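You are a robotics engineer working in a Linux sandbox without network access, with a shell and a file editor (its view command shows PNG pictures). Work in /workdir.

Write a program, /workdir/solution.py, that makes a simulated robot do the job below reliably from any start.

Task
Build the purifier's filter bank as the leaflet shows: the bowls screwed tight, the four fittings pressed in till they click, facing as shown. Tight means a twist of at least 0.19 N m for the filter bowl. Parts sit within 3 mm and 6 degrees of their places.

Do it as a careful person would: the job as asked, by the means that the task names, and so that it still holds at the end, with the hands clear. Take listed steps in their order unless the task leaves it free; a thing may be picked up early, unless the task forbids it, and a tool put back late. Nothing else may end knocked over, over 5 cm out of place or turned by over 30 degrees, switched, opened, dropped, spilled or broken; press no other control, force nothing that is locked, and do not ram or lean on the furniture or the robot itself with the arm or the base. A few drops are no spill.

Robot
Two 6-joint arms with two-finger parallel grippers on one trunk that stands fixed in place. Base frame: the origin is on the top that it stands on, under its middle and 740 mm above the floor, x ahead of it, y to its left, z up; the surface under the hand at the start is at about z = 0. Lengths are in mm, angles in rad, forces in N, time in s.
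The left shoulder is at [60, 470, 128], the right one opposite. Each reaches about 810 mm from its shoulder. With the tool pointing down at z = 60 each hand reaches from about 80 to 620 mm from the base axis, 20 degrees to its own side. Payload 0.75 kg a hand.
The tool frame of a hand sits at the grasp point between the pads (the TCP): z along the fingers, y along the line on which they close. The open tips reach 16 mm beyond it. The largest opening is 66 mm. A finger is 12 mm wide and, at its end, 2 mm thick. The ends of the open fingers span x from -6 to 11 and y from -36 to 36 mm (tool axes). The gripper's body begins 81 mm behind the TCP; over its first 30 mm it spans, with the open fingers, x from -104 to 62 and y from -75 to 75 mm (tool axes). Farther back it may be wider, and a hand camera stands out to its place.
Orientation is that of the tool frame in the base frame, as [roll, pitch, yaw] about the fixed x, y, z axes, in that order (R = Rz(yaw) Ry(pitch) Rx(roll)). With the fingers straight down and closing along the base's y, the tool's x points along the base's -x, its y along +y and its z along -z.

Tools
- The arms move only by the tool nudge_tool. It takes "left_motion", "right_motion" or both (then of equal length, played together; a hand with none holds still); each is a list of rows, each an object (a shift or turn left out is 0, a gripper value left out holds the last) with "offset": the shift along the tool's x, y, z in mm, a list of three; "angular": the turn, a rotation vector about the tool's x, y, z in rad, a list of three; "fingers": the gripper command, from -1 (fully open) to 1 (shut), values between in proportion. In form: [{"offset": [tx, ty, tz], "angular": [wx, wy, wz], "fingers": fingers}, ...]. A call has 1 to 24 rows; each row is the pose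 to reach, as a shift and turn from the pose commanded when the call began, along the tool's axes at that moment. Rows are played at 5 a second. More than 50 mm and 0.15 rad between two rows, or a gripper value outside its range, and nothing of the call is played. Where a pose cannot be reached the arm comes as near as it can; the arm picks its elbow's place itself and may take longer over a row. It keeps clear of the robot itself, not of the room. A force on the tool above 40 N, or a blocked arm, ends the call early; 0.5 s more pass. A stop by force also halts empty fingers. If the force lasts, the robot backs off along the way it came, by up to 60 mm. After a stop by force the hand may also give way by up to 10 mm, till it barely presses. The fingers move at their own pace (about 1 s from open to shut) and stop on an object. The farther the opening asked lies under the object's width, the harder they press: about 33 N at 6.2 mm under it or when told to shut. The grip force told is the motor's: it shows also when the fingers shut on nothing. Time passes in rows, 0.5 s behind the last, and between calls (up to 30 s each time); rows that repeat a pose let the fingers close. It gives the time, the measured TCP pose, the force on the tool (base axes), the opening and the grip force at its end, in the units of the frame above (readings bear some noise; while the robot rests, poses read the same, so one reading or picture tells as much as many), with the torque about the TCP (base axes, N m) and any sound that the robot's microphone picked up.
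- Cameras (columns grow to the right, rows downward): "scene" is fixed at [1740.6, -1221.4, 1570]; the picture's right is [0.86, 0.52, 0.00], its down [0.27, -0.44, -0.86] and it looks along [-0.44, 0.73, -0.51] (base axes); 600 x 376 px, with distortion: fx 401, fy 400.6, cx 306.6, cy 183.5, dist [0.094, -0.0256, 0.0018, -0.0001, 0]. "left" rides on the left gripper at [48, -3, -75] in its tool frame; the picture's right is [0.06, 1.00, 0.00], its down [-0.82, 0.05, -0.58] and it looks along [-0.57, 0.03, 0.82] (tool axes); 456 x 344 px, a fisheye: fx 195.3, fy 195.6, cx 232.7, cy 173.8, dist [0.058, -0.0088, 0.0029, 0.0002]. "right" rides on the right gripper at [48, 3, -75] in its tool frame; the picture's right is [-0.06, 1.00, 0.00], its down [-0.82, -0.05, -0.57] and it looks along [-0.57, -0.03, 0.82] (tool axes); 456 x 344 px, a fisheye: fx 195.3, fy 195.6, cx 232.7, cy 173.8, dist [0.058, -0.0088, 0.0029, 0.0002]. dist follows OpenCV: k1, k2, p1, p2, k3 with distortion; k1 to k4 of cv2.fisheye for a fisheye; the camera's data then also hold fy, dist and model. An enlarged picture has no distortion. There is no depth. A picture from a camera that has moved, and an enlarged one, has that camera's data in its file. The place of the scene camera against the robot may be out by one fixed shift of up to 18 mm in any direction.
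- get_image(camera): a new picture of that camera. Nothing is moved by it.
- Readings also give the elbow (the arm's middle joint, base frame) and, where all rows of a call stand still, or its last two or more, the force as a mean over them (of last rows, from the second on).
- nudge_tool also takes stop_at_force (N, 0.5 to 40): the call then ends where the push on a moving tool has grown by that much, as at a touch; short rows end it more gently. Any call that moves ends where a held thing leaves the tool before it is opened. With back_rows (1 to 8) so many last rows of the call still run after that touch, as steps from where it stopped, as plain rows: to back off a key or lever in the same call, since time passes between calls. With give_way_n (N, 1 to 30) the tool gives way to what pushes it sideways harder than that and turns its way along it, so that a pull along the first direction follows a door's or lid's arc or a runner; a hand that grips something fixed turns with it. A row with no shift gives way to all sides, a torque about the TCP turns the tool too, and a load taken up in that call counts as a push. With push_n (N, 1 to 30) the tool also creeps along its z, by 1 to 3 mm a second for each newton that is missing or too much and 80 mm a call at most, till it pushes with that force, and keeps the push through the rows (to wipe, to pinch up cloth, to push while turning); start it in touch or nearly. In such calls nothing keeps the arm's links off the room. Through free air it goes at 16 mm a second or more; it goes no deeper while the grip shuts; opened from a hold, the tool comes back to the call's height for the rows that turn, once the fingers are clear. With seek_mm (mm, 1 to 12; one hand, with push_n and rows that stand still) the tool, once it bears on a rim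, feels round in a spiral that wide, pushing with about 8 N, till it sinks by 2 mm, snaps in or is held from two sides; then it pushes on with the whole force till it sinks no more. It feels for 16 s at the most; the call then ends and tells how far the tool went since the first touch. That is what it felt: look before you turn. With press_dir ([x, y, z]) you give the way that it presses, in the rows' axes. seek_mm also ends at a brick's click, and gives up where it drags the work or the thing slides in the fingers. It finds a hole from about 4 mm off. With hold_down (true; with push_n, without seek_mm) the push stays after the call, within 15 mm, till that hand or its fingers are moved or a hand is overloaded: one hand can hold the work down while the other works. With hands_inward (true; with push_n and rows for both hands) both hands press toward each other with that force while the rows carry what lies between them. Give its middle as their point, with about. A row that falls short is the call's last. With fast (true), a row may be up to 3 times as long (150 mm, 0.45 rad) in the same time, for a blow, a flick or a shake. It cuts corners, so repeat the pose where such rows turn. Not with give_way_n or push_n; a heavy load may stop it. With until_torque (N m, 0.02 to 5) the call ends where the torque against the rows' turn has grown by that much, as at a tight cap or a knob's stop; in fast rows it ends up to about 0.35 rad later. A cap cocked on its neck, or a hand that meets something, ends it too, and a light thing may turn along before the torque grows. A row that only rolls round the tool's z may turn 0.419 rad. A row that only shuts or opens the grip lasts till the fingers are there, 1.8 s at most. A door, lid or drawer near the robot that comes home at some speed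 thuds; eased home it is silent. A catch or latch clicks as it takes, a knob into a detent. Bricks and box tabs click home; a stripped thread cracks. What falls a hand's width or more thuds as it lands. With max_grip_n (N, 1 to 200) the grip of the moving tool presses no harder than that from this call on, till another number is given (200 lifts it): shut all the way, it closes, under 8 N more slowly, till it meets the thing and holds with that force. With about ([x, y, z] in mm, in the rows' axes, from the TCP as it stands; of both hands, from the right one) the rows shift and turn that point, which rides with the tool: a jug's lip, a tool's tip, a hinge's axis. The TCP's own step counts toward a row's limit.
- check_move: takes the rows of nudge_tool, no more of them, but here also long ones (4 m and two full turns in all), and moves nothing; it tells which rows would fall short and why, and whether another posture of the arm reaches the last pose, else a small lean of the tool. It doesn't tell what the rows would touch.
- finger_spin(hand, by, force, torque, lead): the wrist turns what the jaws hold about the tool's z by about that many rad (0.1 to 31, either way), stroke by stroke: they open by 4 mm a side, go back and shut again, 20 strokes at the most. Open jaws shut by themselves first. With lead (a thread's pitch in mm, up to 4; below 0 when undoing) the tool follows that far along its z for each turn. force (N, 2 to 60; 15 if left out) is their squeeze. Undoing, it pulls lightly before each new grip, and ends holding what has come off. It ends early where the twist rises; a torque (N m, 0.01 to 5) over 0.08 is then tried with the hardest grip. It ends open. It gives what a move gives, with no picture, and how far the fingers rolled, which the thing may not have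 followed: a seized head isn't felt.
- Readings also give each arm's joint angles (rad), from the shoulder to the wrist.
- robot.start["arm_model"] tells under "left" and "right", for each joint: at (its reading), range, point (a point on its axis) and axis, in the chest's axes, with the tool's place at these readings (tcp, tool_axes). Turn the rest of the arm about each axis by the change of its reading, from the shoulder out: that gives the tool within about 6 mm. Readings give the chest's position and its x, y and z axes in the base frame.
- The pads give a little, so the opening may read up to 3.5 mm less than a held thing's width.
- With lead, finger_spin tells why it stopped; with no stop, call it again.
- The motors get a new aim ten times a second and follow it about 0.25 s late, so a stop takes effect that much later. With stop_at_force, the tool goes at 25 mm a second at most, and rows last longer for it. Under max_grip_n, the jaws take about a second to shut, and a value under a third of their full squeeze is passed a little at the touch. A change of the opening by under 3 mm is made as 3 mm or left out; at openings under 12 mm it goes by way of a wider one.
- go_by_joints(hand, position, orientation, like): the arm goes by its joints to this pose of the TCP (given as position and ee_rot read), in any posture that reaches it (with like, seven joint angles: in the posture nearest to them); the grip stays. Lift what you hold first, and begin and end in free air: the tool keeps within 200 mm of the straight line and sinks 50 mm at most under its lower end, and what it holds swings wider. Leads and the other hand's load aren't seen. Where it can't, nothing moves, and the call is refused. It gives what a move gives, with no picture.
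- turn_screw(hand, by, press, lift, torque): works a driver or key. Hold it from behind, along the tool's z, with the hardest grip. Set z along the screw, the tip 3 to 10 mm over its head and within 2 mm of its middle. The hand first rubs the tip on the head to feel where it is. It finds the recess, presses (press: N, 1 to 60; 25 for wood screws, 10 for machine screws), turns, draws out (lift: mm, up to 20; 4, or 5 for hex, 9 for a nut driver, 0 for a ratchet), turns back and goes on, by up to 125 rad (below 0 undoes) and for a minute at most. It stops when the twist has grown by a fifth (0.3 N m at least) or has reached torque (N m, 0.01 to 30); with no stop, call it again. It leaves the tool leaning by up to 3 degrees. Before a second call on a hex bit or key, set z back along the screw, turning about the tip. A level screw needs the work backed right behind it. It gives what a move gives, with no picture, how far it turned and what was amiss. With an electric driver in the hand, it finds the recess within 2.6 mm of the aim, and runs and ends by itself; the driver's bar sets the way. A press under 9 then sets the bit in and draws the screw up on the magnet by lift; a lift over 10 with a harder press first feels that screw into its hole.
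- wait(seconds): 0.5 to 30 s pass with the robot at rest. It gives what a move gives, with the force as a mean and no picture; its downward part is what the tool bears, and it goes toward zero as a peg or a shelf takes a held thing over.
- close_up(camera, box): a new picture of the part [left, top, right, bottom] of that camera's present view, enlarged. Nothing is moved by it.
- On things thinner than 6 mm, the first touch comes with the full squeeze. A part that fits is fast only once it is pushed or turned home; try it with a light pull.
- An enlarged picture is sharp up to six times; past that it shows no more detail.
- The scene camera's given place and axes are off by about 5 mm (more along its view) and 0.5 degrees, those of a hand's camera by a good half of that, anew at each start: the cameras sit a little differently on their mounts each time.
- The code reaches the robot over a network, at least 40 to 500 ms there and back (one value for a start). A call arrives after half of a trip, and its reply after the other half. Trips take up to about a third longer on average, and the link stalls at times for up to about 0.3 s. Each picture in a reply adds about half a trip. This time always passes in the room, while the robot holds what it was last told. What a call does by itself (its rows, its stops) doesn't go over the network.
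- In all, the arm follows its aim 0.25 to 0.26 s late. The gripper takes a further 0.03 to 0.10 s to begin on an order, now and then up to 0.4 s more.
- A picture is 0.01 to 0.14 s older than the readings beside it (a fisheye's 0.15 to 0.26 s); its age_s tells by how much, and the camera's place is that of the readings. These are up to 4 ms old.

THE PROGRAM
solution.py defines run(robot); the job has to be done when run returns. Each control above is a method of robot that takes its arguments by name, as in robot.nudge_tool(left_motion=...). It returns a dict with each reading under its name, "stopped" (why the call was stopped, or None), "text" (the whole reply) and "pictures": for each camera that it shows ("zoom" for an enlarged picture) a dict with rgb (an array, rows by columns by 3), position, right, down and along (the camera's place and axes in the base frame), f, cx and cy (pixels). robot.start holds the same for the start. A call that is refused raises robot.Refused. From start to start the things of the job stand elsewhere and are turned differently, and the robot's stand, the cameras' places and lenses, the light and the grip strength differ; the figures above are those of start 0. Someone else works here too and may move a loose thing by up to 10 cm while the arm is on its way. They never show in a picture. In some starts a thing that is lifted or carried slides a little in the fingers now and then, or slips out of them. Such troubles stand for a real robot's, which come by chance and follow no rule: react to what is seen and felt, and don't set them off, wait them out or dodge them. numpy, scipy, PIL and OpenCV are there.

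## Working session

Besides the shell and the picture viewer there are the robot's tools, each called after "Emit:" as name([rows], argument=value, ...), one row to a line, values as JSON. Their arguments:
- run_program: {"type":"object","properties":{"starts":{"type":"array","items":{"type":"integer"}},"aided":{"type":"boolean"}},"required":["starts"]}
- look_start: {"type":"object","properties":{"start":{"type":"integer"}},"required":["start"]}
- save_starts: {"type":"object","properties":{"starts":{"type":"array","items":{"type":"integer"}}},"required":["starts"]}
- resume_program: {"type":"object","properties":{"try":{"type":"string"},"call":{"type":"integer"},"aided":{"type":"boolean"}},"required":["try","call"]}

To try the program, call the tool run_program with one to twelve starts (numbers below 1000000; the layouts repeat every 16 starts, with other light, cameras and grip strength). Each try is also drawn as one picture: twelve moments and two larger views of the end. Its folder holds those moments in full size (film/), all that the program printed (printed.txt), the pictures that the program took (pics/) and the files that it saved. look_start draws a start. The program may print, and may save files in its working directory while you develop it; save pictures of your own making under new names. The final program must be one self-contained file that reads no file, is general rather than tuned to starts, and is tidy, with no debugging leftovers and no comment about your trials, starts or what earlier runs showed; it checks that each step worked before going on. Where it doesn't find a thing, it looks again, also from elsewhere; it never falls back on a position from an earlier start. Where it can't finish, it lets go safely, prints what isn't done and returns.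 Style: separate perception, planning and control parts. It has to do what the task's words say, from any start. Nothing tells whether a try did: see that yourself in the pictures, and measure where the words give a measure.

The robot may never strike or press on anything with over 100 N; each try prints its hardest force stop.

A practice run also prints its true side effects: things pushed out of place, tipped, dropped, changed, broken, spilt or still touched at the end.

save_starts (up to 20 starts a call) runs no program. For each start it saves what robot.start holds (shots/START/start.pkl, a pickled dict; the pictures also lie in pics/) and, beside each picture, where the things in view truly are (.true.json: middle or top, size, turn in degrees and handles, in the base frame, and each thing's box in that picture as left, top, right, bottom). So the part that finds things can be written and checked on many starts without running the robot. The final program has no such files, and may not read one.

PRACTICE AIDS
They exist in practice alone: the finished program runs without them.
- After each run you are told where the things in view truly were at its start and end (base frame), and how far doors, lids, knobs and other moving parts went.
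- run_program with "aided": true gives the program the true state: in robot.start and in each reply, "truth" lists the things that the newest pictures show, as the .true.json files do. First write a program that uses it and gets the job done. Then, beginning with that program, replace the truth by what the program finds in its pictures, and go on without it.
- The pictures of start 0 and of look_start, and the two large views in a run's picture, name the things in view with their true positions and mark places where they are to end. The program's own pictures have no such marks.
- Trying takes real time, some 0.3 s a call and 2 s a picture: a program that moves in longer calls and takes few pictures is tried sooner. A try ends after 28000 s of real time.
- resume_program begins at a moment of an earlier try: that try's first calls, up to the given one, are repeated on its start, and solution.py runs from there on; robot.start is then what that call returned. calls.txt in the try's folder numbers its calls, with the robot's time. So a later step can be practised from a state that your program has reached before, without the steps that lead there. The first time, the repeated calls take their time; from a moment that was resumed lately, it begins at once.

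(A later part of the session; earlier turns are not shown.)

```bash
cd /workdir; cat src/60_planning.py; cat dev/dry.py
```

```text
# ======================================================================================
# Planning
# ======================================================================================

BACK_OFF = 55.0   # how far a hand stands back along its axis before and after a grasp
HOVER = 13.0      # how far a part stands over its seat while it is looked at
LIFT = 32.0       # how far a part is raised straight up from where it stood
LEAST_ROOM = 1.0
SEAL_HIGHEST = 105.0   # a seal is taken down its tube at least to this height
FORK = 15.0            # the opening with which the fingers straddle the head's wall
WORKING_X = 405.0


class Room:
    """The space that some bodies take up."""

    def __init__(self, bodies):
        solids = [(*body.pose.at([a, b]), radius) for body in bodies for a, b, radius in body.shape.solids]
        a, b, self.radii = (np.array(column) for column in zip(*solids, (-Z * 999, -Z * 998, 0)))
        self.starts, self.axes, self.lengths = a, unit(b - a), np.linalg.norm(b - a, axis=1)
        faces = [np.c_[f[:, :3] @ body.pose.R.T, f[:, 3] - f[:, :3] @ body.pose.R.T @ body.pose.p]
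                 for body in bodies for f in body.shape.faces] + [np.array([[0, 0, 1, 999]])]
        self.faces, self.firsts = np.vstack(faces), np.cumsum([0] + [len(f) for f in faces[:-1]])

    def distances(self, points):
        heights = points @ self.axes.T - (self.starts * self.axes).sum(1)
        squares = (points ** 2).sum(1)[:, None] - 2 * points @ self.starts.T + (self.starts ** 2).sum(1)
        radial = np.sqrt(np.maximum(squares - heights ** 2, 0)) - self.radii
        axial = np.maximum(-heights, heights - self.lengths) - 0.6
        rounds = np.maximum(radial, axial)
        rounds = np.where((radial > 0) & (axial > 0), np.hypot(radial, axial), rounds)
        blocks = np.maximum.reduceat(points @ self.faces[:, :3].T + self.faces[:, 3], self.firsts, axis=1)
        return np.minimum(rounds.min(1), blocks.min(1))

    def hand_clearance(self, tool, opening):
        points, needs = hand_points(round(opening))
        return float((self.distances(tool.at(points)) - needs).min())

    def clearance(self, arm, tool, opening, floor=TRAY_RIM, load=None):
        """The least room round an arm and its load. The fingertips may go down to a floor, which
        counts for less since it is known well; all else keeps above the trays' rims."""
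        points, needs = hand_points(round(opening))
        heights = tool.at(points)[:, 2] - needs - np.where(points[:, 2] > -12, floor - 3, TRAY_RIM)
        links, radii = arm.kinematics.links(tool)
        least = min(self.hand_clearance(tool, opening), heights.min(), (self.distances(links) - radii).min(),
                    links[-1, 2] - 60)
        if load:
            skin = (tool @ load.hold).at(load.part.kind.shape.skin)
            least = min(least, self.distances(skin).min(), skin[:, 2].min() - TRAY_RIM)
        return float(least)


def posture_cost(arm, tool):
    """How awkward a pose is for an arm, without bound where it cannot be taken."""
    kinematics = arm.kinematics
    stretch = kinematics.stretch(tool)
    if stretch > 594:
        return np.inf
    q = arm.model.readings(tool)
    if q[4] < 0.3 or np.any(q < kinematics.LOW + 0.08) or np.any(q > kinematics.HIGH - 0.08):
        return np.inf
    return (max(stretch - 555, 0) / 35) ** 2 + (q[3] / 1.6) ** 2 + (q[5] / 2.5) ** 2 + (max(0.7 - q[4], 0) / 0.4) ** 2


def crowding_cost(clearance):
    return np.inf if clearance < LEAST_ROOM else (max(9 - clearance, 0) / 5) ** 2


def backed(tool, distance=BACK_OFF):
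    return tool.shifted(-distance * tool.axis)


def opened(width, stand):
    """The opening with which a part is met or left: narrow on the crowded head, else wide."""
    return min(width + (9 if stand.seat else 15), FULL_OPENING)


def cheapest(options, further_cost):
    """Of pairs of first cost and option, the pair that is least once a further cost is added."""
    best = (np.inf, None)
    for cost, option in sorted(options, key=lambda pair: pair[0]):
        if cost >= best[0]:
            break
        best = min(best, (cost + further_cost(option), option), key=lambda pair: pair[0])
    return best


@dataclass(eq=False)
class Stand:
    """Where a part stands or is to stand: poses that are as good as each other, how far it goes
    straight up from there to get clear, and its seat if that is on the head. A final stand is
    one at which it is pressed home."""

    poses: list
    rise: float = LIFT
    seat: tuple = None
    final: bool = False


@dataclass
class Move:
    """One carry of a part: the arm, its grasp in the part's own frame, and where the part goes."""

    cost: float
    arm: object = None
    part: Part = None
    grasp: Grasp = None
    target: Stand = None


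class Planner:
    """Chooses grasps, postures and paths that keep the arms clear of the world and of each other."""

    REGRASP_COST = 5.0

    def __init__(self, world, arms):
        self.world, self.arms = world, arms

    def other(self, arm):
        return self.arms[1 - self.arms.index(arm)]

    def room(self, but=None):
        return Room(self.world.bodies(but))

    def room_with_other_arm(self, arm):
        other = self.other(arm)
        elbow, wrist = other.kinematics.chain(other.kinematics.inverse(other.tool))[2][2:4]
        bodies = [Body(hand_shape(round(other.opening)), other.tool), Body(Shape(solids=[(elbow, wrist, 42)]), Pose())]
        return Room(self.world.bodies() + bodies)

    # -- stands --------------------------------------------------------------------------

    def stand_of(self, part):
        rise = part.kind.entries[0] + HOVER - part.pose.p[2] if part.seat else LIFT
        return Stand(part.kind.alike(self.world.pose_of(part)), rise, part.seat)

    def stand_on(self, kind, seat, final=True, yaw=None):
        z = SEAL_HIGHEST if kind is SEAL else kind.home if final else LOOSE
        pose = self.world.head @ upright((*seat, z), (kind.facing or 0.0) if yaw is None else yaw)
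        return Stand(kind.alike(pose), kind.entries[0] + HOVER - z, seat, final)

    def stations(self, part):
        """The stands at which a part can be put down to be taken again in another way."""
        kind, yaws = part.kind, np.arange(0, 360, 30) * DEG
        if kind.clicks:
            taken = [other.seat for other in self.world.parts if other is not part]
            return [self.stand_on(kind, port, False, yaw) for port in PORTS if port not in taken
                    for yaw in (yaws if kind.facing is not None else [0.0])]
        poses = [Pose(point) for point in self.world.clearings if kind.radius > 15]
        if kind.height > 2 * kind.radius:
            poses += [upright(point, yaw) @ kind.lying(0) for point in self.world.clearings for yaw in yaws]
            if part.pose and part.pose.axis[2] < 0.7:
                poses += [part.pose.turned_about(part.pose.at(kind.middle), Z * yaw) for yaw in yaws[1:]]
        room = self.room(part)
        return [Stand(kind.alike(pose)) for pose in poses if room.distances(pose.at(kind.shape.skin)).min() > 8]

    # -- picking and placing -------------------------------------------------------------

    def access(self, arm, kind, stand, grasp, room):
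        """The cost of the best way for an arm to be at a stand with a grasp, and the part's pose then."""
        floor = min(stand.poses[0].at(kind.shape.skin)[:, 2].min() - 1, TRAY_RIM)

        def postures(pose):
            tool = pose @ grasp.tool
            cost = posture_cost(arm, tool) if tool.axis[2] < -0.3 else np.inf
            if cost < np.inf:
                cost = max(cost, posture_cost(arm, backed(tool)), posture_cost(arm, tool.shifted(Z * stand.rise)))
            return cost

        def crowding(pose):
            tool, least = pose @ grasp.tool, np.inf
            steps = [(backed(tool, d), opened(grasp.width, stand)) for d in (0, 18, 36, BACK_OFF)]
            steps += [(tool.shifted(Z * z), grasp.width) for z in np.linspace(0, stand.rise, int(stand.rise / 25) + 2)]
            for step, opening in steps:
                least = min(least, room.clearance(arm, step, opening, floor))
                if least < LEAST_ROOM:
                    return np.inf
            fall = self.lowest_release(arm, grasp, pose, room) - kind.home if kind is SEAL and stand.seat else 0
            return crowding_cost(least) + fall / 60

        return cheapest([(postures(pose), pose) for pose in stand.poses], crowding)

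    def lowest_release(self, arm, grasp, pose, room):
        """How far down its tube a seal can be taken before the hand is in the way."""
        def has_room(z):
            tool = pose.shifted(Z * (z - pose.p[2])) @ grasp.tool
            return all(room.clearance(arm, backed(tool, d), grasp.width + 10) > 4 for d in (0, 25, BACK_OFF))

        return min([SEAL_HIGHEST, *takewhile(has_room, np.arange(SEAL_HIGHEST - 10, COLLAR_TOP, -10))])

    def route(self, part, target):
        """The first carry of the best way to get a part to a stand, straight or by a station."""
        kind, room, source = part.kind, self.room(part), self.stand_of(part)
        ways = list(product(self.arms, kind.grasps))

        @lru_cache(None)
        def access(stand, arm, grasp):
            return self.access(arm, kind, stand, grasp, room)

        def carry(start, end, bound):
            """The best arm and grasp from one stand to another, the first of which is weighed first."""
            options = [(grasp.cost + access(start, arm, grasp)[0], (arm, grasp)) for arm, grasp in ways]
            return cheapest([option for option in options if option[0] < bound], lambda way: access(end, *way)[0])

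        (cost, way), end = carry(source, target, np.inf), target
        if cost > self.REGRASP_COST:
            for station in self.stations(part):
                first, first_way = carry(source, station, cost - self.REGRASP_COST)
                if first < np.inf:
                    total = self.REGRASP_COST + first + carry(target, station, cost - self.REGRASP_COST - first)[0]
                    if total < cost:
                        cost, way, end = total, first_way, station
        if cost == np.inf:
            return Move(cost)
        arm, grasp = way
        tool = self.world.pose_of(part).inverse() @ access(source, arm, grasp)[1] @ grasp.tool
        return Move(cost, arm, part, Grasp(tool, grasp.width), end)

    # -- shifting the head ---------------------------------------------------------------

    def forks(self, goal):
        """For each arm a grasp round the head's back wall with which it can be slid to a pose, or None."""
        start = self.world.head
        heads = [start.twisted(start.twist_to(goal) * share) for share in np.linspace(0, 1, 5)]
        rooms = [Room(self.world.with_head_at(head).bodies()) for head in heads]
        found = []
        for arm in self.arms:
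            def crowding(grasp):
                steps = [(room, head @ grasp.tool) for room, head in zip(rooms, heads)]
                steps += [(room, backed(tool, d)) for room, tool in (steps[0], steps[-1]) for d in (25, BACK_OFF)]
                return crowding_cost(min(room.clearance(arm, tool, FORK) for room, tool in steps))

            mine = [grasp for grasp in HEAD.grasps if grasp.tool.p[1] * arm.sign > 0]
            options = [(g.cost + max(posture_cost(arm, backed(head @ g.tool, d)) for head in (start, goal)
                                     for d in (0, BACK_OFF)), g) for g in mine]
            found.append(cheapest(options, crowding)[1])
        return found if all(found) else None

    def working_place(self):
        """The nearest place to the robot, down to where both arms reach all seats well, to which the
        head can be slid without touching the leaflet."""
        head, leaflet = self.world.head, Room([Body(LEAFLET.shape, self.world.leaflet)])
        back = np.linspace((WALL_X - 2, -150, 2), (WALL_X - 2, 150, 2), 16)
        for x in np.arange(min(WORKING_X, head.p[0]), head.p[0] + 1, 5):
            goal = upright((x, head.p[1], 0))
            if leaflet.distances(goal.at(back)).min() > 12 and self.forks(goal):
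                return goal
        return head

    # -- screwing ------------------------------------------------------------------------

    def stroke(self, part):
        """The best arm and grasp for turning a bowl, with the yaws between which it can swing."""
        room, best = self.room(part), (np.inf, None)
        for arm, grasp in product(self.arms, grasps((0, 0, 97), 53, [0], (0, 10, 20, 30, 40), 6.0)):
            toward = bearing(self.world.pose_of(part).p - arm.kinematics.shoulder) - self.world.head.yaw

            def fits(yaw):
                tools = [self.world.head @ upright((*part.seat, z), yaw) @ grasp.tool for z in (BOWL.home, 33)]
                return (all(posture_cost(arm, t) < 2.5 for t in tools)
                        and room.clearance(arm, tools[0], FULL_OPENING) > 4)

            ends = []
            for way in (1, -1):
                yaws = toward + way * np.arange(0, 126, 5) * DEG
                ends.append(list(takewhile(fits, yaws))[-1:])
            if all(ends):
                swing = ends[0][0] - ends[1][0]
                best = min(best, (3.0 / (swing + 0.01) + 0.3 * grasp.cost, (arm, grasp, ends[0][0], ends[1][0])),
                           key=lambda pair: pair[0])
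        return best[1]

    # -- paths ---------------------------------------------------------------------------

    def path(self, arm, goal, opening):
        """Joint readings, one a row, that take an arm to a pose: straight up, across by the
        joints and straight down, as low as leaves enough room."""
        room, start = self.room_with_other_arm(arm), arm.tool
        opening = max(opening, arm.opening)

        def clearance(tool):
            return room.clearance(arm, tool, opening, load=arm.load)

        ends = [(tool.p, clearance(tool)) for tool in (start, goal)]
        best = (-np.inf, None, None)
        for height, middle in product((0, 110, 150, 190, 240, 300), (False, True)):
            vias = [within_reach(arm, tool.shifted(Z * max(height - tool.p[2], 0))) for tool in (start, goal)]
            if middle:
                halfway = (vias[0].p + vias[1].p) / 2
                vias.insert(1, within_reach(arm, vias[0].twisted(vias[0].twist_to(vias[1]) / 2).shifted(
                    Z * 30 + X * max(420 - halfway[0], 0))))
            qs = arm.line(start, vias[0], arm.FAST)
            for a, b in zip(vias, vias[1:]):
                qs += arm.arc(a, b)
            qs += arm.line(vias[-1], goal, arm.FAST)
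            if any(q[4] < 0.15 or np.any(q < arm.kinematics.LOW) or np.any(q > arm.kinematics.HIGH) for q in qs):
                continue
            tools = [arm.model.tool(q) for q in in_steps(qs, 2)]
            found = np.array([clearance(tool) for tool in tools])
            wanted = [min([18] + [free + 0.25 * np.linalg.norm(tool.p - p) for p, free in ends]) for tool in tools]
            spare = (found - wanted).min()
            if spare > -1.5:
                return qs
            best = max(best, (spare, found.min(), qs), key=lambda option: option[0])
        if best[2] is None or best[1] < min(2, *(free - 1 for _, free in ends)):
            raise Trouble(f"the {arm.side} arm has no clear way")
        return best[2]


def in_steps(qs, count):
    return qs[:1] + [a + (b - a) * (i + 1) / count for a, b in zip(qs, qs[1:]) for i in range(count)]


def within_reach(arm, tool, stretch=594.0):
    """A pose drawn toward the shoulder till the arm reaches it."""
    while arm.kinematics.stretch(tool) > stretch:
        tool = tool.shifted(4 * unit((arm.kinematics.shoulder - tool.p + arm.kinematics.HAND * tool.axis) * [1, 1, 0.1]))
    return tool
"""kinematic dry run of the planner: dry.py start.. """
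import sys,time
from sf import *
from tools import load
class FakeRobot:
    class Refused(Exception): pass
    def __init__(s,k): s.start=load(k)
def setpose(arm,tool,opening=None):
    r=arm.link.readings; p=arm.kinematics.forward(arm.model.readings(tool))
    r[f'{arm.side}_position']=p.p; r[f'{arm.side}_ee_rot']=Rotation.from_matrix(p.R).as_euler('xyz')
    if opening is not None: r[f'{arm.side}_grip_width']=opening
def mkworld(k,hx=None,hyaw=None):
    d=pickle.load(open(f'/workdir/dev/world{k}.pkl','rb')); w=World()
    w.head=Pose(*d['head']); w.leaflet=Pose(*d['leaflet'])
    if hx: w.head=upright([hx,w.head.p[1],0],w.head.yaw if hyaw is None else hyaw*DEG)
    for n,p,R in d['parts']:
        part=next(x for x in w.parts if x.kind.name==n and x.pose is None); part.pose=Pose(p,R)
        if part.kind.clicks: w.holders.append(Body(HOLDER,part.pose))
        if part.kind is TUBE: w.holders.append(Body(PEG,part.pose))
    w.clearings=[np.mean([p.pose.p for p in w.parts if p.kind in ks],axis=0) for ks in ((SEAL,),(SEDIMENT,CARBON,MINERAL))]
    link=Link(FakeRobot(k)); link.readings=dict(link.readings)
    arms=[Arm(link,s) for s in ('left','right')]
    for a,sg in zip(arms,(1,-1)): setpose(a,Pose([330,sg*440,290],tool_axes(0,.1)),66)
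    return w,arms,Planner(w,arms)
def desc(tool):
    return f'{bearing(tool.axis)/DEG:.0f}/{np.arccos(-tool.axis[2])/DEG:.0f}'+('f' if tool.R[2,0]>.05 else '')
def bring(w,P,kind,seat,final,verbose):
    t0=time.time(); out=''; tot=0
    for leg in range(3):
        target=P.stand_on(kind,seat,final)
        m=min([P.route(p,target) for p in w.parts if p.kind is kind and not p.done],key=lambda m:m.cost)
        if not m.arm: out+=' NO ROUTE'; part=[p for p in w.parts if p.kind is kind and not p.done][0]; tot=np.inf; break
        part=m.part; out+=f' [{m.cost:.1f} {m.arm.side[0]} {desc(w.pose_of(part)@m.grasp.tool)}'
        c,pose=P.access(m.arm,kind,m.target,m.grasp,P.room(part)); out+=f' -> {desc(pose@m.grasp.tool)} {c:.1f}'
        if kind is SEAL: out+=f' rel{P.lowest_release(m.arm,m.grasp,pose,P.room(part)):.0f}'
        if m.target is not target: out+=f' st {m.target.seat or pose.p}'
        out+=']'; tot=max(tot,m.cost)
        part.seat=m.target.seat; part.pose=w.head.inverse()@pose if part.seat else pose
        if m.target is target: break
    part.seat=seat; part.done=final; part.pose=upright((*seat,kind.home if final else LOOSE),kind.facing or 0)
    if kind is BOWL:
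        s=P.stroke(part); out+=' stroke '+(f'{s[0].side[0]} ln{np.arccos(-s[1].tool.axis[2])/DEG:.0f} {(s[2]-s[3])/DEG:.0f}' if s else 'NONE')
    if verbose or tot>4.5 or kind is BOWL: print(f'  {kind.name[:10]:10} {seat[1]:4.0f}',out,f'{time.time()-t0:.1f}s',flush=True)
if __name__=='__main__':
  for k in sys.argv[1:]:
    verbose=k.endswith('v'); k=int(k.strip('v'))
    w,arms,P=mkworld(k); home=w.head; goal=P.working_place(); f=P.forks(goal)
    print('start',k,'head',w.head.p[:2],round(w.head.yaw/DEG),'leaflet',w.leaflet.p[:2],'work',goal.p[0],f and [(g.tool.p[1].round(),desc(g.tool)) for g in f])
    w.head=goal
    for kind,seat in ((INLET,PORTS[0]),(GAUGE,PORTS[1])): bring(w,P,kind,seat,False,verbose)
    for kind,seat in STEPS: bring(w,P,kind,seat,True,verbose)
    f=P.forks(home); print('  back',f and [(g.tool.p[1].round(),desc(g.tool)) for g in f])
```

```bash
cd /workdir; cat dev/e7.py dev/t22.py dev/recorder.py build.py tools.py dev/showv.py dev/sf.py
```

```text
def aimed(arm,target,heading,lean,roll,dist):
    while True:
        R=tool_axes(bearing(target-arm.kinematics.shoulder)+heading,lean)@turn(Z*roll)
        t=Pose(target-R[:,2]*dist,R)
        if arm.kinematics.stretch(t)<580 or lean>1.1: return t
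        lean+=0.03
def calib(link,L,R):
    S=[]; head=None
    for arm,sg in ((L,1),(R,-1)):
        arm.travel(Pose([350,sg*430,300],tool_axes(0,0.1)))
    for arm,sg in ((L,1),(R,-1)):
        t=np.array([460,0,40.]) if head is None else head.at([0,0,40])
        for i,(hd,lean,roll,dist) in enumerate([(.5,.15,.2,230),(.7,.55,0,190),(0,.75,.6,190),(-.3,.3,-.3,130),(-.1,.1,.9,130),(.6,.3,-.6,130)]):
            arm.move(aimed(arm,t,sg*hd,lean,-sg*roll,dist),rest=2)
            hp=head or upright([460,0,0])
            v=arm.look(hp.at([[x,y,40] for x in (-55,60) for y in (-135,135)]),45 if i==0 else 15)
            res=None
            if i>=2:
                b=Body(HEAD,head,spread_of(4,4,4,.02,.02,.02)); f=fit_body(v,b,(),(14,10,6,4,3))
                if f.share>0.55: res=b,f
            if res is None: res=find_head(v); say('search')
            if res is None or res[1].share<0.5: say('not found'); continue
            b,f=res
            S.append(Sighting.of(arm.model,v.q,v,b,f))
            head,mis=calibrate([L.model,R.model],S,head or upright(b.pose.p*[1,1,0],b.pose.yaw)); t=head.at([0,0,40])
            say(arm.side,i,'q',v.q,f.count,round(f.share,2),'seen',b.pose.p,'head',head.p,round(head.yaw/DEG,2),np.array(mis))
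        arm.move(Pose([350,sg*330,280],tool_axes(-sg*.4,0.2)))
    for a in (L,R): say(a.side,a.model.errors[:8]/DEG,a.model.errors[8:11],a.model.errors[11:]/DEG)
    return head
def wide(arm):
    pic=arm.link.call('close_up',camera=arm.side,box=[112,4,352,204])['pictures']['zoom']
    arm.link.close_up=lambda *a: pic
    try: return arm.look(np.zeros(3))
    finally: del arm.link.close_up
@recorded
def run(robot):
    link=Link(robot); L=Arm(link,'left'); R=Arm(link,'right')
    head=calib(link,L,R)
    pickle.dump((robot.start['truth'],head.p,head.R),open('truth.pkl','wb'))
    sc=robot.start['pictures']['scene']
    pic=link.close_up('scene',camera_pose(sc),np.array([[x,y,z] for x in (60,650) for y in (-330,330) for z in (0,280)]),3)
    pickle.dump(pic,open('scene.pkl','wb'))
    for arm,sg in ((L,1),(R,-1)):
        arm.move(Pose([420,sg*330,300],tool_axes(-sg*1.9,.55)),speed=230,rest=2); wide(arm); arm.look(np.array([[x,y,z] for x,z in ((350,0),(260,0),(100,265),(200,265)) for y in (-250,250)]),3)
        for x,y in ((400,260),(560,260),(560,450),(400,470)):
            arm.move(aimed(arm,np.array([x,sg*y,0.]),0,.2,0,290),speed=230,rest=2); wide(arm)
        r=link.call('get_image',camera=arm.side); pickle.dump(r['truth'],open(f'truth_{arm.side}.pkl','wb'))
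    if abs(tr(robot.start,'filter head')[0]['centre'][1]+38)<1:
        a=Pose([430,40,270],tool_axes(-90*DEG,50*DEG)); b=Pose([430,-40,270],tool_axes(90*DEG,40*DEG))
        L.travel(a.shifted(-60*a.axis)); R.travel(b.shifted(-60*b.axis)); L.move(a,opening=16); R.move(b,opening=16)
        for y in (10,20,30,40,50,60,70,80,100):
            s=R.commanded.inverse()@R.commanded.shifted(Y*y)
            r=link.call('check_move',right_motion=[{'offset':s.p.tolist()}]); say(y,r['text'])
        for y in (-20,0,5,10):
            R.move(b.shifted(Y*(y+40))); say(y,R.tool.p,L.tool.p,R.read_pose().p,L.read_pose().p,R.reading('wrist_force')); wide(R)
from sf import *
import time
starts=[int(a) for a in sys.argv[1:]] or (0,1,2,3,5,6,7,9,11,13,14,15)
ims=[]
def lying(k,n,z=2): return Rest(Pose([-k.height/2,0,z+k.radius],turn(Y*np.pi/2)),np.arange(0,n,9)*DEG,5.)
for s in starts:
    t0=time.time()
    d=loadrun(f'012_start{s}'); T,hp,hR=pickle.load(open(f'/workdir/runs/012_start{s}/truth.pkl','rb'))
    head=Body(HEAD.shape,Pose(hp,hR)); V=[mkview(x) for x in d['views']]
    r=search([Clues(V[k],[head]) for k in (12,14,18,20)],LEAFLET,[Rest(Pose(),np.arange(-30,31,4)*DEG,9.)],[[200,-220],[440,220]],least=.05)
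    known=[head,Body(LEAFLET.shape,r[0][1])]; W=dict(head=(hp,hR),leaflet=(r[0][1].p,r[0][1].R),parts=[]); out=f'{s} leaf {r[0][0]:.2f}'
    for idx,area,kinds in (((12,14,15,16,17),[[280,100],[700,600]],[(SEAL,3),(OUTLET,1),(INLET,1),(STOPPER,1),(TUBE,3),(GAUGE,1)]),((18,20,21,22,23),[[260,-620],[700,-100]],[(CAP,3),(MINERAL,1),(CARBON,1),(SEDIMENT,1),(BOWL,3)])):
        cl=[Clues(V[k],known) for k in idx]; bodies=[]
        for kind,n in kinds:
            t1=time.time()
            fit=kind in (INLET,OUTLET,GAUGE,STOPPER)
            yaws={INLET:np.arange(-110,-69,20),OUTLET:np.arange(70,111,20),GAUGE:np.arange(-20,21,20)}.get(kind,np.zeros(1))*DEG
            rests=[Rest(Pose([0,0,6 if fit else 4]),yaws)]
            if kind is BOWL: rests.append(lying(kind,360))
            r=search(cl,kind,rests,area,n+1,least=.1)
            out+=f' |{kind.name[:4]}'
            for i,(sc,p) in enumerate(r):
                c=p.at(kind.middle); e=min([np.linalg.norm(np.array(t['centre'][:2])-c[:2]) for t in T if t['name']==kind.name] or [-1])
                out+=f' {sc:.2f}' + (f'({e:.0f})' if e>=0 and i<n else '' if i<n else '!')+('L' if p.axis[2]<.5 else '')
                if i<n: bodies.append(Body(kind.shape,p)); W['parts'].append((kind.name,p.p,p.R))
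                if i<n and p.axis[2]<.5: out+=f"[{bearing(p.axis)/DEG:.0f} vs {[t['yaw'] for t in T if t['tilt']>45]}]"
            if len(r)>n: cl=[Clues(V[k],known+bodies) for k in idx]
        ims.append(overlay(V[idx[1] if idx[0]==12 else 23],bodies,1,5))
    pickle.dump(W,open(f'/workdir/dev/world{s}.pkl','wb'))
    print(out,round(time.time()-t0,1),flush=True)
save(f'a{starts[0]}.png',mosaic(ims,4))
import pickle, time, traceback
np.set_printoptions(suppress=True,linewidth=200,precision=2)
LOG=[]; OUT=open('out.txt','w'); ARMS=[]; VIEWS=[]; T0=time.time()
def say(*a):
    print(f'[{len(LOG)}]',*a,file=OUT,flush=True)
_call=Link.call
def _logged(self,name,**k):
    t=time.time(); r=_call(self,name,**k)
    LOG.append((name,k,{a:b for a,b in r.items() if a!='pictures'},{a.side:(a.commanded.p,a.commanded.R) for a in ARMS},time.time()-t))
    if r.get('stopped'): say('STOPPED',name,r['stopped'])
    extra=[l for l in r['text'].split('\n') if not l.startswith(('time','left_','right_','chest','left joints','right joints','taken')) and 'times; it has' not in l]
    if extra: say('TEXT',extra)
    return r
Link.call=_logged
_init=Arm.__init__
def _init2(self,*a,**k): _init(self,*a,**k); ARMS.append(self)
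Arm.__init__=_init2
_look=Arm.look
def _look2(self,*a,**k):
    v=_look(self,*a,**k)
    VIEWS.append(dict(call=len(LOG),side=self.side,rgb=v.rgb.astype(np.uint8),f=v.f,cx=v.centre[0],cy=v.centre[1],p=v.pose.p,R=v.pose.R,q=v.q,tool=(self.model.tool(v.q).p,self.model.tool(v.q).R),opening=self.opening,truth=LOG[-1][2].get('truth')))
    v.index=len(VIEWS)-1
    return v
Arm.look=_look2
def dump():
    pickle.dump(dict(log=LOG,views=VIEWS,errors={a.side:a.model.errors for a in ARMS},mounts={a.side:(a.model.nominal_mount.p,a.model.nominal_mount.R) for a in ARMS}),open('log.pkl','wb'))
    say('real time',round(time.time()-T0),'cpu',round(time.process_time()),'pictures',len(VIEWS))
def tr(r,name): return [t for t in r['truth'] if t['name']==name]
def recorded(f):
    def g(robot):
        try: f(robot)
        except Exception: say(traceback.format_exc()); print('EXCEPTION')
        dump()
    return g
"""build.py [experiment.py]: joins src/*.py into solution.py; an experiment is appended with the recorder."""
import sys,glob
parts=[open(f).read().strip('\n') for f in sorted(glob.glob('/workdir/src/*.py'))]
text='\n\n\n'.join(parts)+'\n'
open('/workdir/dev/lib.py','w').write(text)
if len(sys.argv)>1:
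    text+='\n\n'+open('/workdir/dev/recorder.py').read()+'\n\n'+open(sys.argv[1]).read()
open('/workdir/solution.py','w').write(text)
compile(text,'solution.py','exec')
import pickle, json, numpy as np, cv2
def load(s):
    return pickle.load(open(f'/workdir/shots/{s}/start.pkl','rb'))
def truth(s):
    return json.load(open(f'/workdir/shots/{s}/pics/000_scene.true.json'))['things']
def save(name,rgb,scale=1):
    if scale!=1: rgb=cv2.resize(rgb,None,fx=scale,fy=scale,interpolation=cv2.INTER_CUBIC)
    cv2.imwrite('/workdir/view/'+name,cv2.cvtColor(rgb,cv2.COLOR_RGB2BGR))
def proj(c,P):
    P=np.atleast_2d(np.asarray(P,float))-c['position']
    x,y,z=P@c['right'],P@c['down'],P@c['along']
    m=c.get('model'); fy=c.get('fy',c['f'])
    if m=='fisheye':
        r=np.hypot(x,y)+1e-12; t=np.arctan2(r,z); k=c['dist']
        td=t*(1+k[0]*t**2+k[1]*t**4+k[2]*t**6+k[3]*t**8)
        return np.c_[c['cx']+c['f']*td*x/r,c['cy']+fy*td*y/r]
    x,y=x/z,y/z
    if m=='radial':
        k1,k2,p1,p2,k3=c['dist']; r2=x*x+y*y; s=1+k1*r2+k2*r2**2+k3*r2**3
        x,y=x*s+2*p1*x*y+p2*(r2+2*x*x),y*s+p1*(r2+2*y*y)+2*p2*x*y
    return np.c_[c['cx']+c['f']*x,c['cy']+fy*y]
def mosaic(ims,cols,size=None):
    if size: ims=[cv2.resize(i,size,interpolation=cv2.INTER_AREA if i.shape[1]>size[0] else cv2.INTER_CUBIC) for i in ims]
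    h=max(i.shape[0] for i in ims); w=max(i.shape[1] for i in ims)
    rows=(len(ims)+cols-1)//cols
    out=np.zeros((rows*h,cols*w,3),np.uint8)
    for k,i in enumerate(ims):
        out[k//cols*h:k//cols*h+i.shape[0],k%cols*w:k%cols*w+i.shape[1]]=i
    return out
"""showv.py run cols scale i j k... : mosaic of logged views -> view/a.png"""
import sys,pickle,cv2,numpy as np
sys.path.insert(0,'/workdir')
from tools import *
d=pickle.load(open(f'/workdir/runs/{sys.argv[1]}/log.pkl','rb')); cols=int(sys.argv[2]); sc=float(sys.argv[3]); ims=[]
idx=[]
for a in sys.argv[4:]:
    if ':' in a: s,e=a.split(':'); idx+=list(range(int(s),min(int(e or 9999),len(d['views']))))
    else: idx.append(int(a))
for k in idx:
    v=d['views'][k]; i=v['rgb'].copy()
    if sc!=1: i=cv2.resize(i,None,fx=sc,fy=sc,interpolation=cv2.INTER_AREA if sc<1 else cv2.INTER_CUBIC)
    cv2.putText(i,f"{k} {v['side'][0]} c{v['call']}",(3,14),0,0.5,(255,0,255),1); ims.append(i)
save('a.png',mosaic(ims,cols))
"""offline shape fitting"""
import sys,pickle,cv2,numpy as np
sys.path[:0]=['/workdir','/workdir/dev']
from lib import *
from tools import save,mosaic
np.set_printoptions(suppress=True,linewidth=200,precision=2)
def loadrun(r): return pickle.load(open(f'/workdir/runs/{r}/log.pkl','rb'))
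def mkview(d):
    v=View(d,Pose(d['p'],d['R'])); v.q=d['q']; v.tool=Pose(*d['tool']); v.opening=d['opening']; v.side=d['side']; return v
def overlay(v,bodies,sc=2,spacing=5,col=(255,0,255),others=None,img=None):
    im=cv2.resize(v.rgb.astype(np.uint8),None,fx=sc,fy=sc,interpolation=cv2.INTER_CUBIC) if img is None else img
    for b in bodies:
        p,t=visible_edges(v,b,bodies if others is None else others,spacing)
        for u in v.pixels(p): cv2.circle(im,tuple(np.round((u+.5)*sc-.5).astype(int)),1,col,-1)
    return im
def shapefit(views,make,params,free,reaches=(14,10,6,4,3,3),sig=0.5):
    """make(params)->(Shape,Pose). free: names. each view gets a small camera shift."""
    params=dict(params); base=[v.pose for v in views]; off=np.zeros((len(views),3))
    def pts(par,k,o,step):
        s,pose=make(par); v=views[k]; eye=pose.local(base[k].p+o)
        return s,pose,eye
    for reach in reaches:
        J=[];r=[];F=[]
        for k,v in enumerate(views):
            v.pose=base[k].shifted(off[k])
            s,pose=make(params); eye=pose.local(v.pose.p)
            step=4*np.linalg.norm(pose.p-v.pose.p)/v.f
            P,T=s.edges(eye,step); keep=~s.hides(P,eye,-0.25); W=pose.at(P); keep&=v.shows(v.pixels(W))
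            N=edge_normals(v,W,T@pose.R.T); px=v.pixels(W)
            o,found=nearest_edges(v,px,N,reach)
            cols=[]
            for n in free:
                for h in (1e-3,-1e-3,1e-5):
                    s2,p2=make({**params,n:params[n]+h}); P2,_=s2.edges(p2.local(v.pose.p),step)
                    if len(P2)==len(P): break
                cols.append(((v.pixels(p2.at(P2))-px)*N).sum(1)/h)
            for kk in range(len(views)):
                for a in np.eye(3):
                    cols.append(((v.pixels(W-a*1e-3)-px)*N).sum(1)/1e-3*(kk==k))
            J.append(np.array(cols).T[keep]); r.append(o[keep]); F.append(found[keep])
        J=np.vstack(J); r=np.concatenate(r); F=np.concatenate(F)
        prior=np.r_[[1/3.**2]*len(free),[1/sig**2]*off.size]; cur=np.r_[np.zeros(len(free)),off.ravel()]
        dx=np.zeros(J.shape[1])
        for sc in np.geomspace(reach/2,max(.5,reach/8),8):
            w=F/(1+((r-J@dx)/sc)**2)
            H=J.T@(w[:,None]*J)+np.diag(prior); dx=np.linalg.solve(H,J.T@(w*r)-prior*cur)
        for n,d in zip(free,dx): params[n]+=d
        off+=dx[len(free):].reshape(-1,3)
    sd=np.sqrt(np.diag(np.linalg.inv(H)))
    for k,v in enumerate(views): v.pose=base[k].shifted(off[k])
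    print(' '.join(f'{n}={params[n]:.2f}({s:.2f})' for n,s in zip(free,sd)),'share',round(float((F&(abs(r-J@dx)<1)).mean()),2),'off',off.ravel())
    return params
def tri(views,pix):
    A=np.zeros((3,3));b=np.zeros(3)
    for v,u in zip(views,pix):
        d=v.rays(np.array(u,float)); M=np.eye(3)-np.outer(d,d); A+=M; b+=M@v.pose.p
    p=np.linalg.solve(A,b); return p
_mk=mkview
def mkview(d):
    v=_mk(d)
    for piece in finger_pieces(v.opening,1.5): v.cover(v.tool.at(piece),v.clear)
    return v
def spread_of(*s): return np.diag(s)[:, np.array(s) > 0]
KINDS={k.name:k for k in (TUBE,SEAL,SEDIMENT,CARBON,MINERAL,CAP,BOWL,INLET,OUTLET,GAUGE,STOPPER)}
KINDS.update({'inlet elbow':INLET,'outlet elbow':OUTLET,'flush stopper':STOPPER})
```

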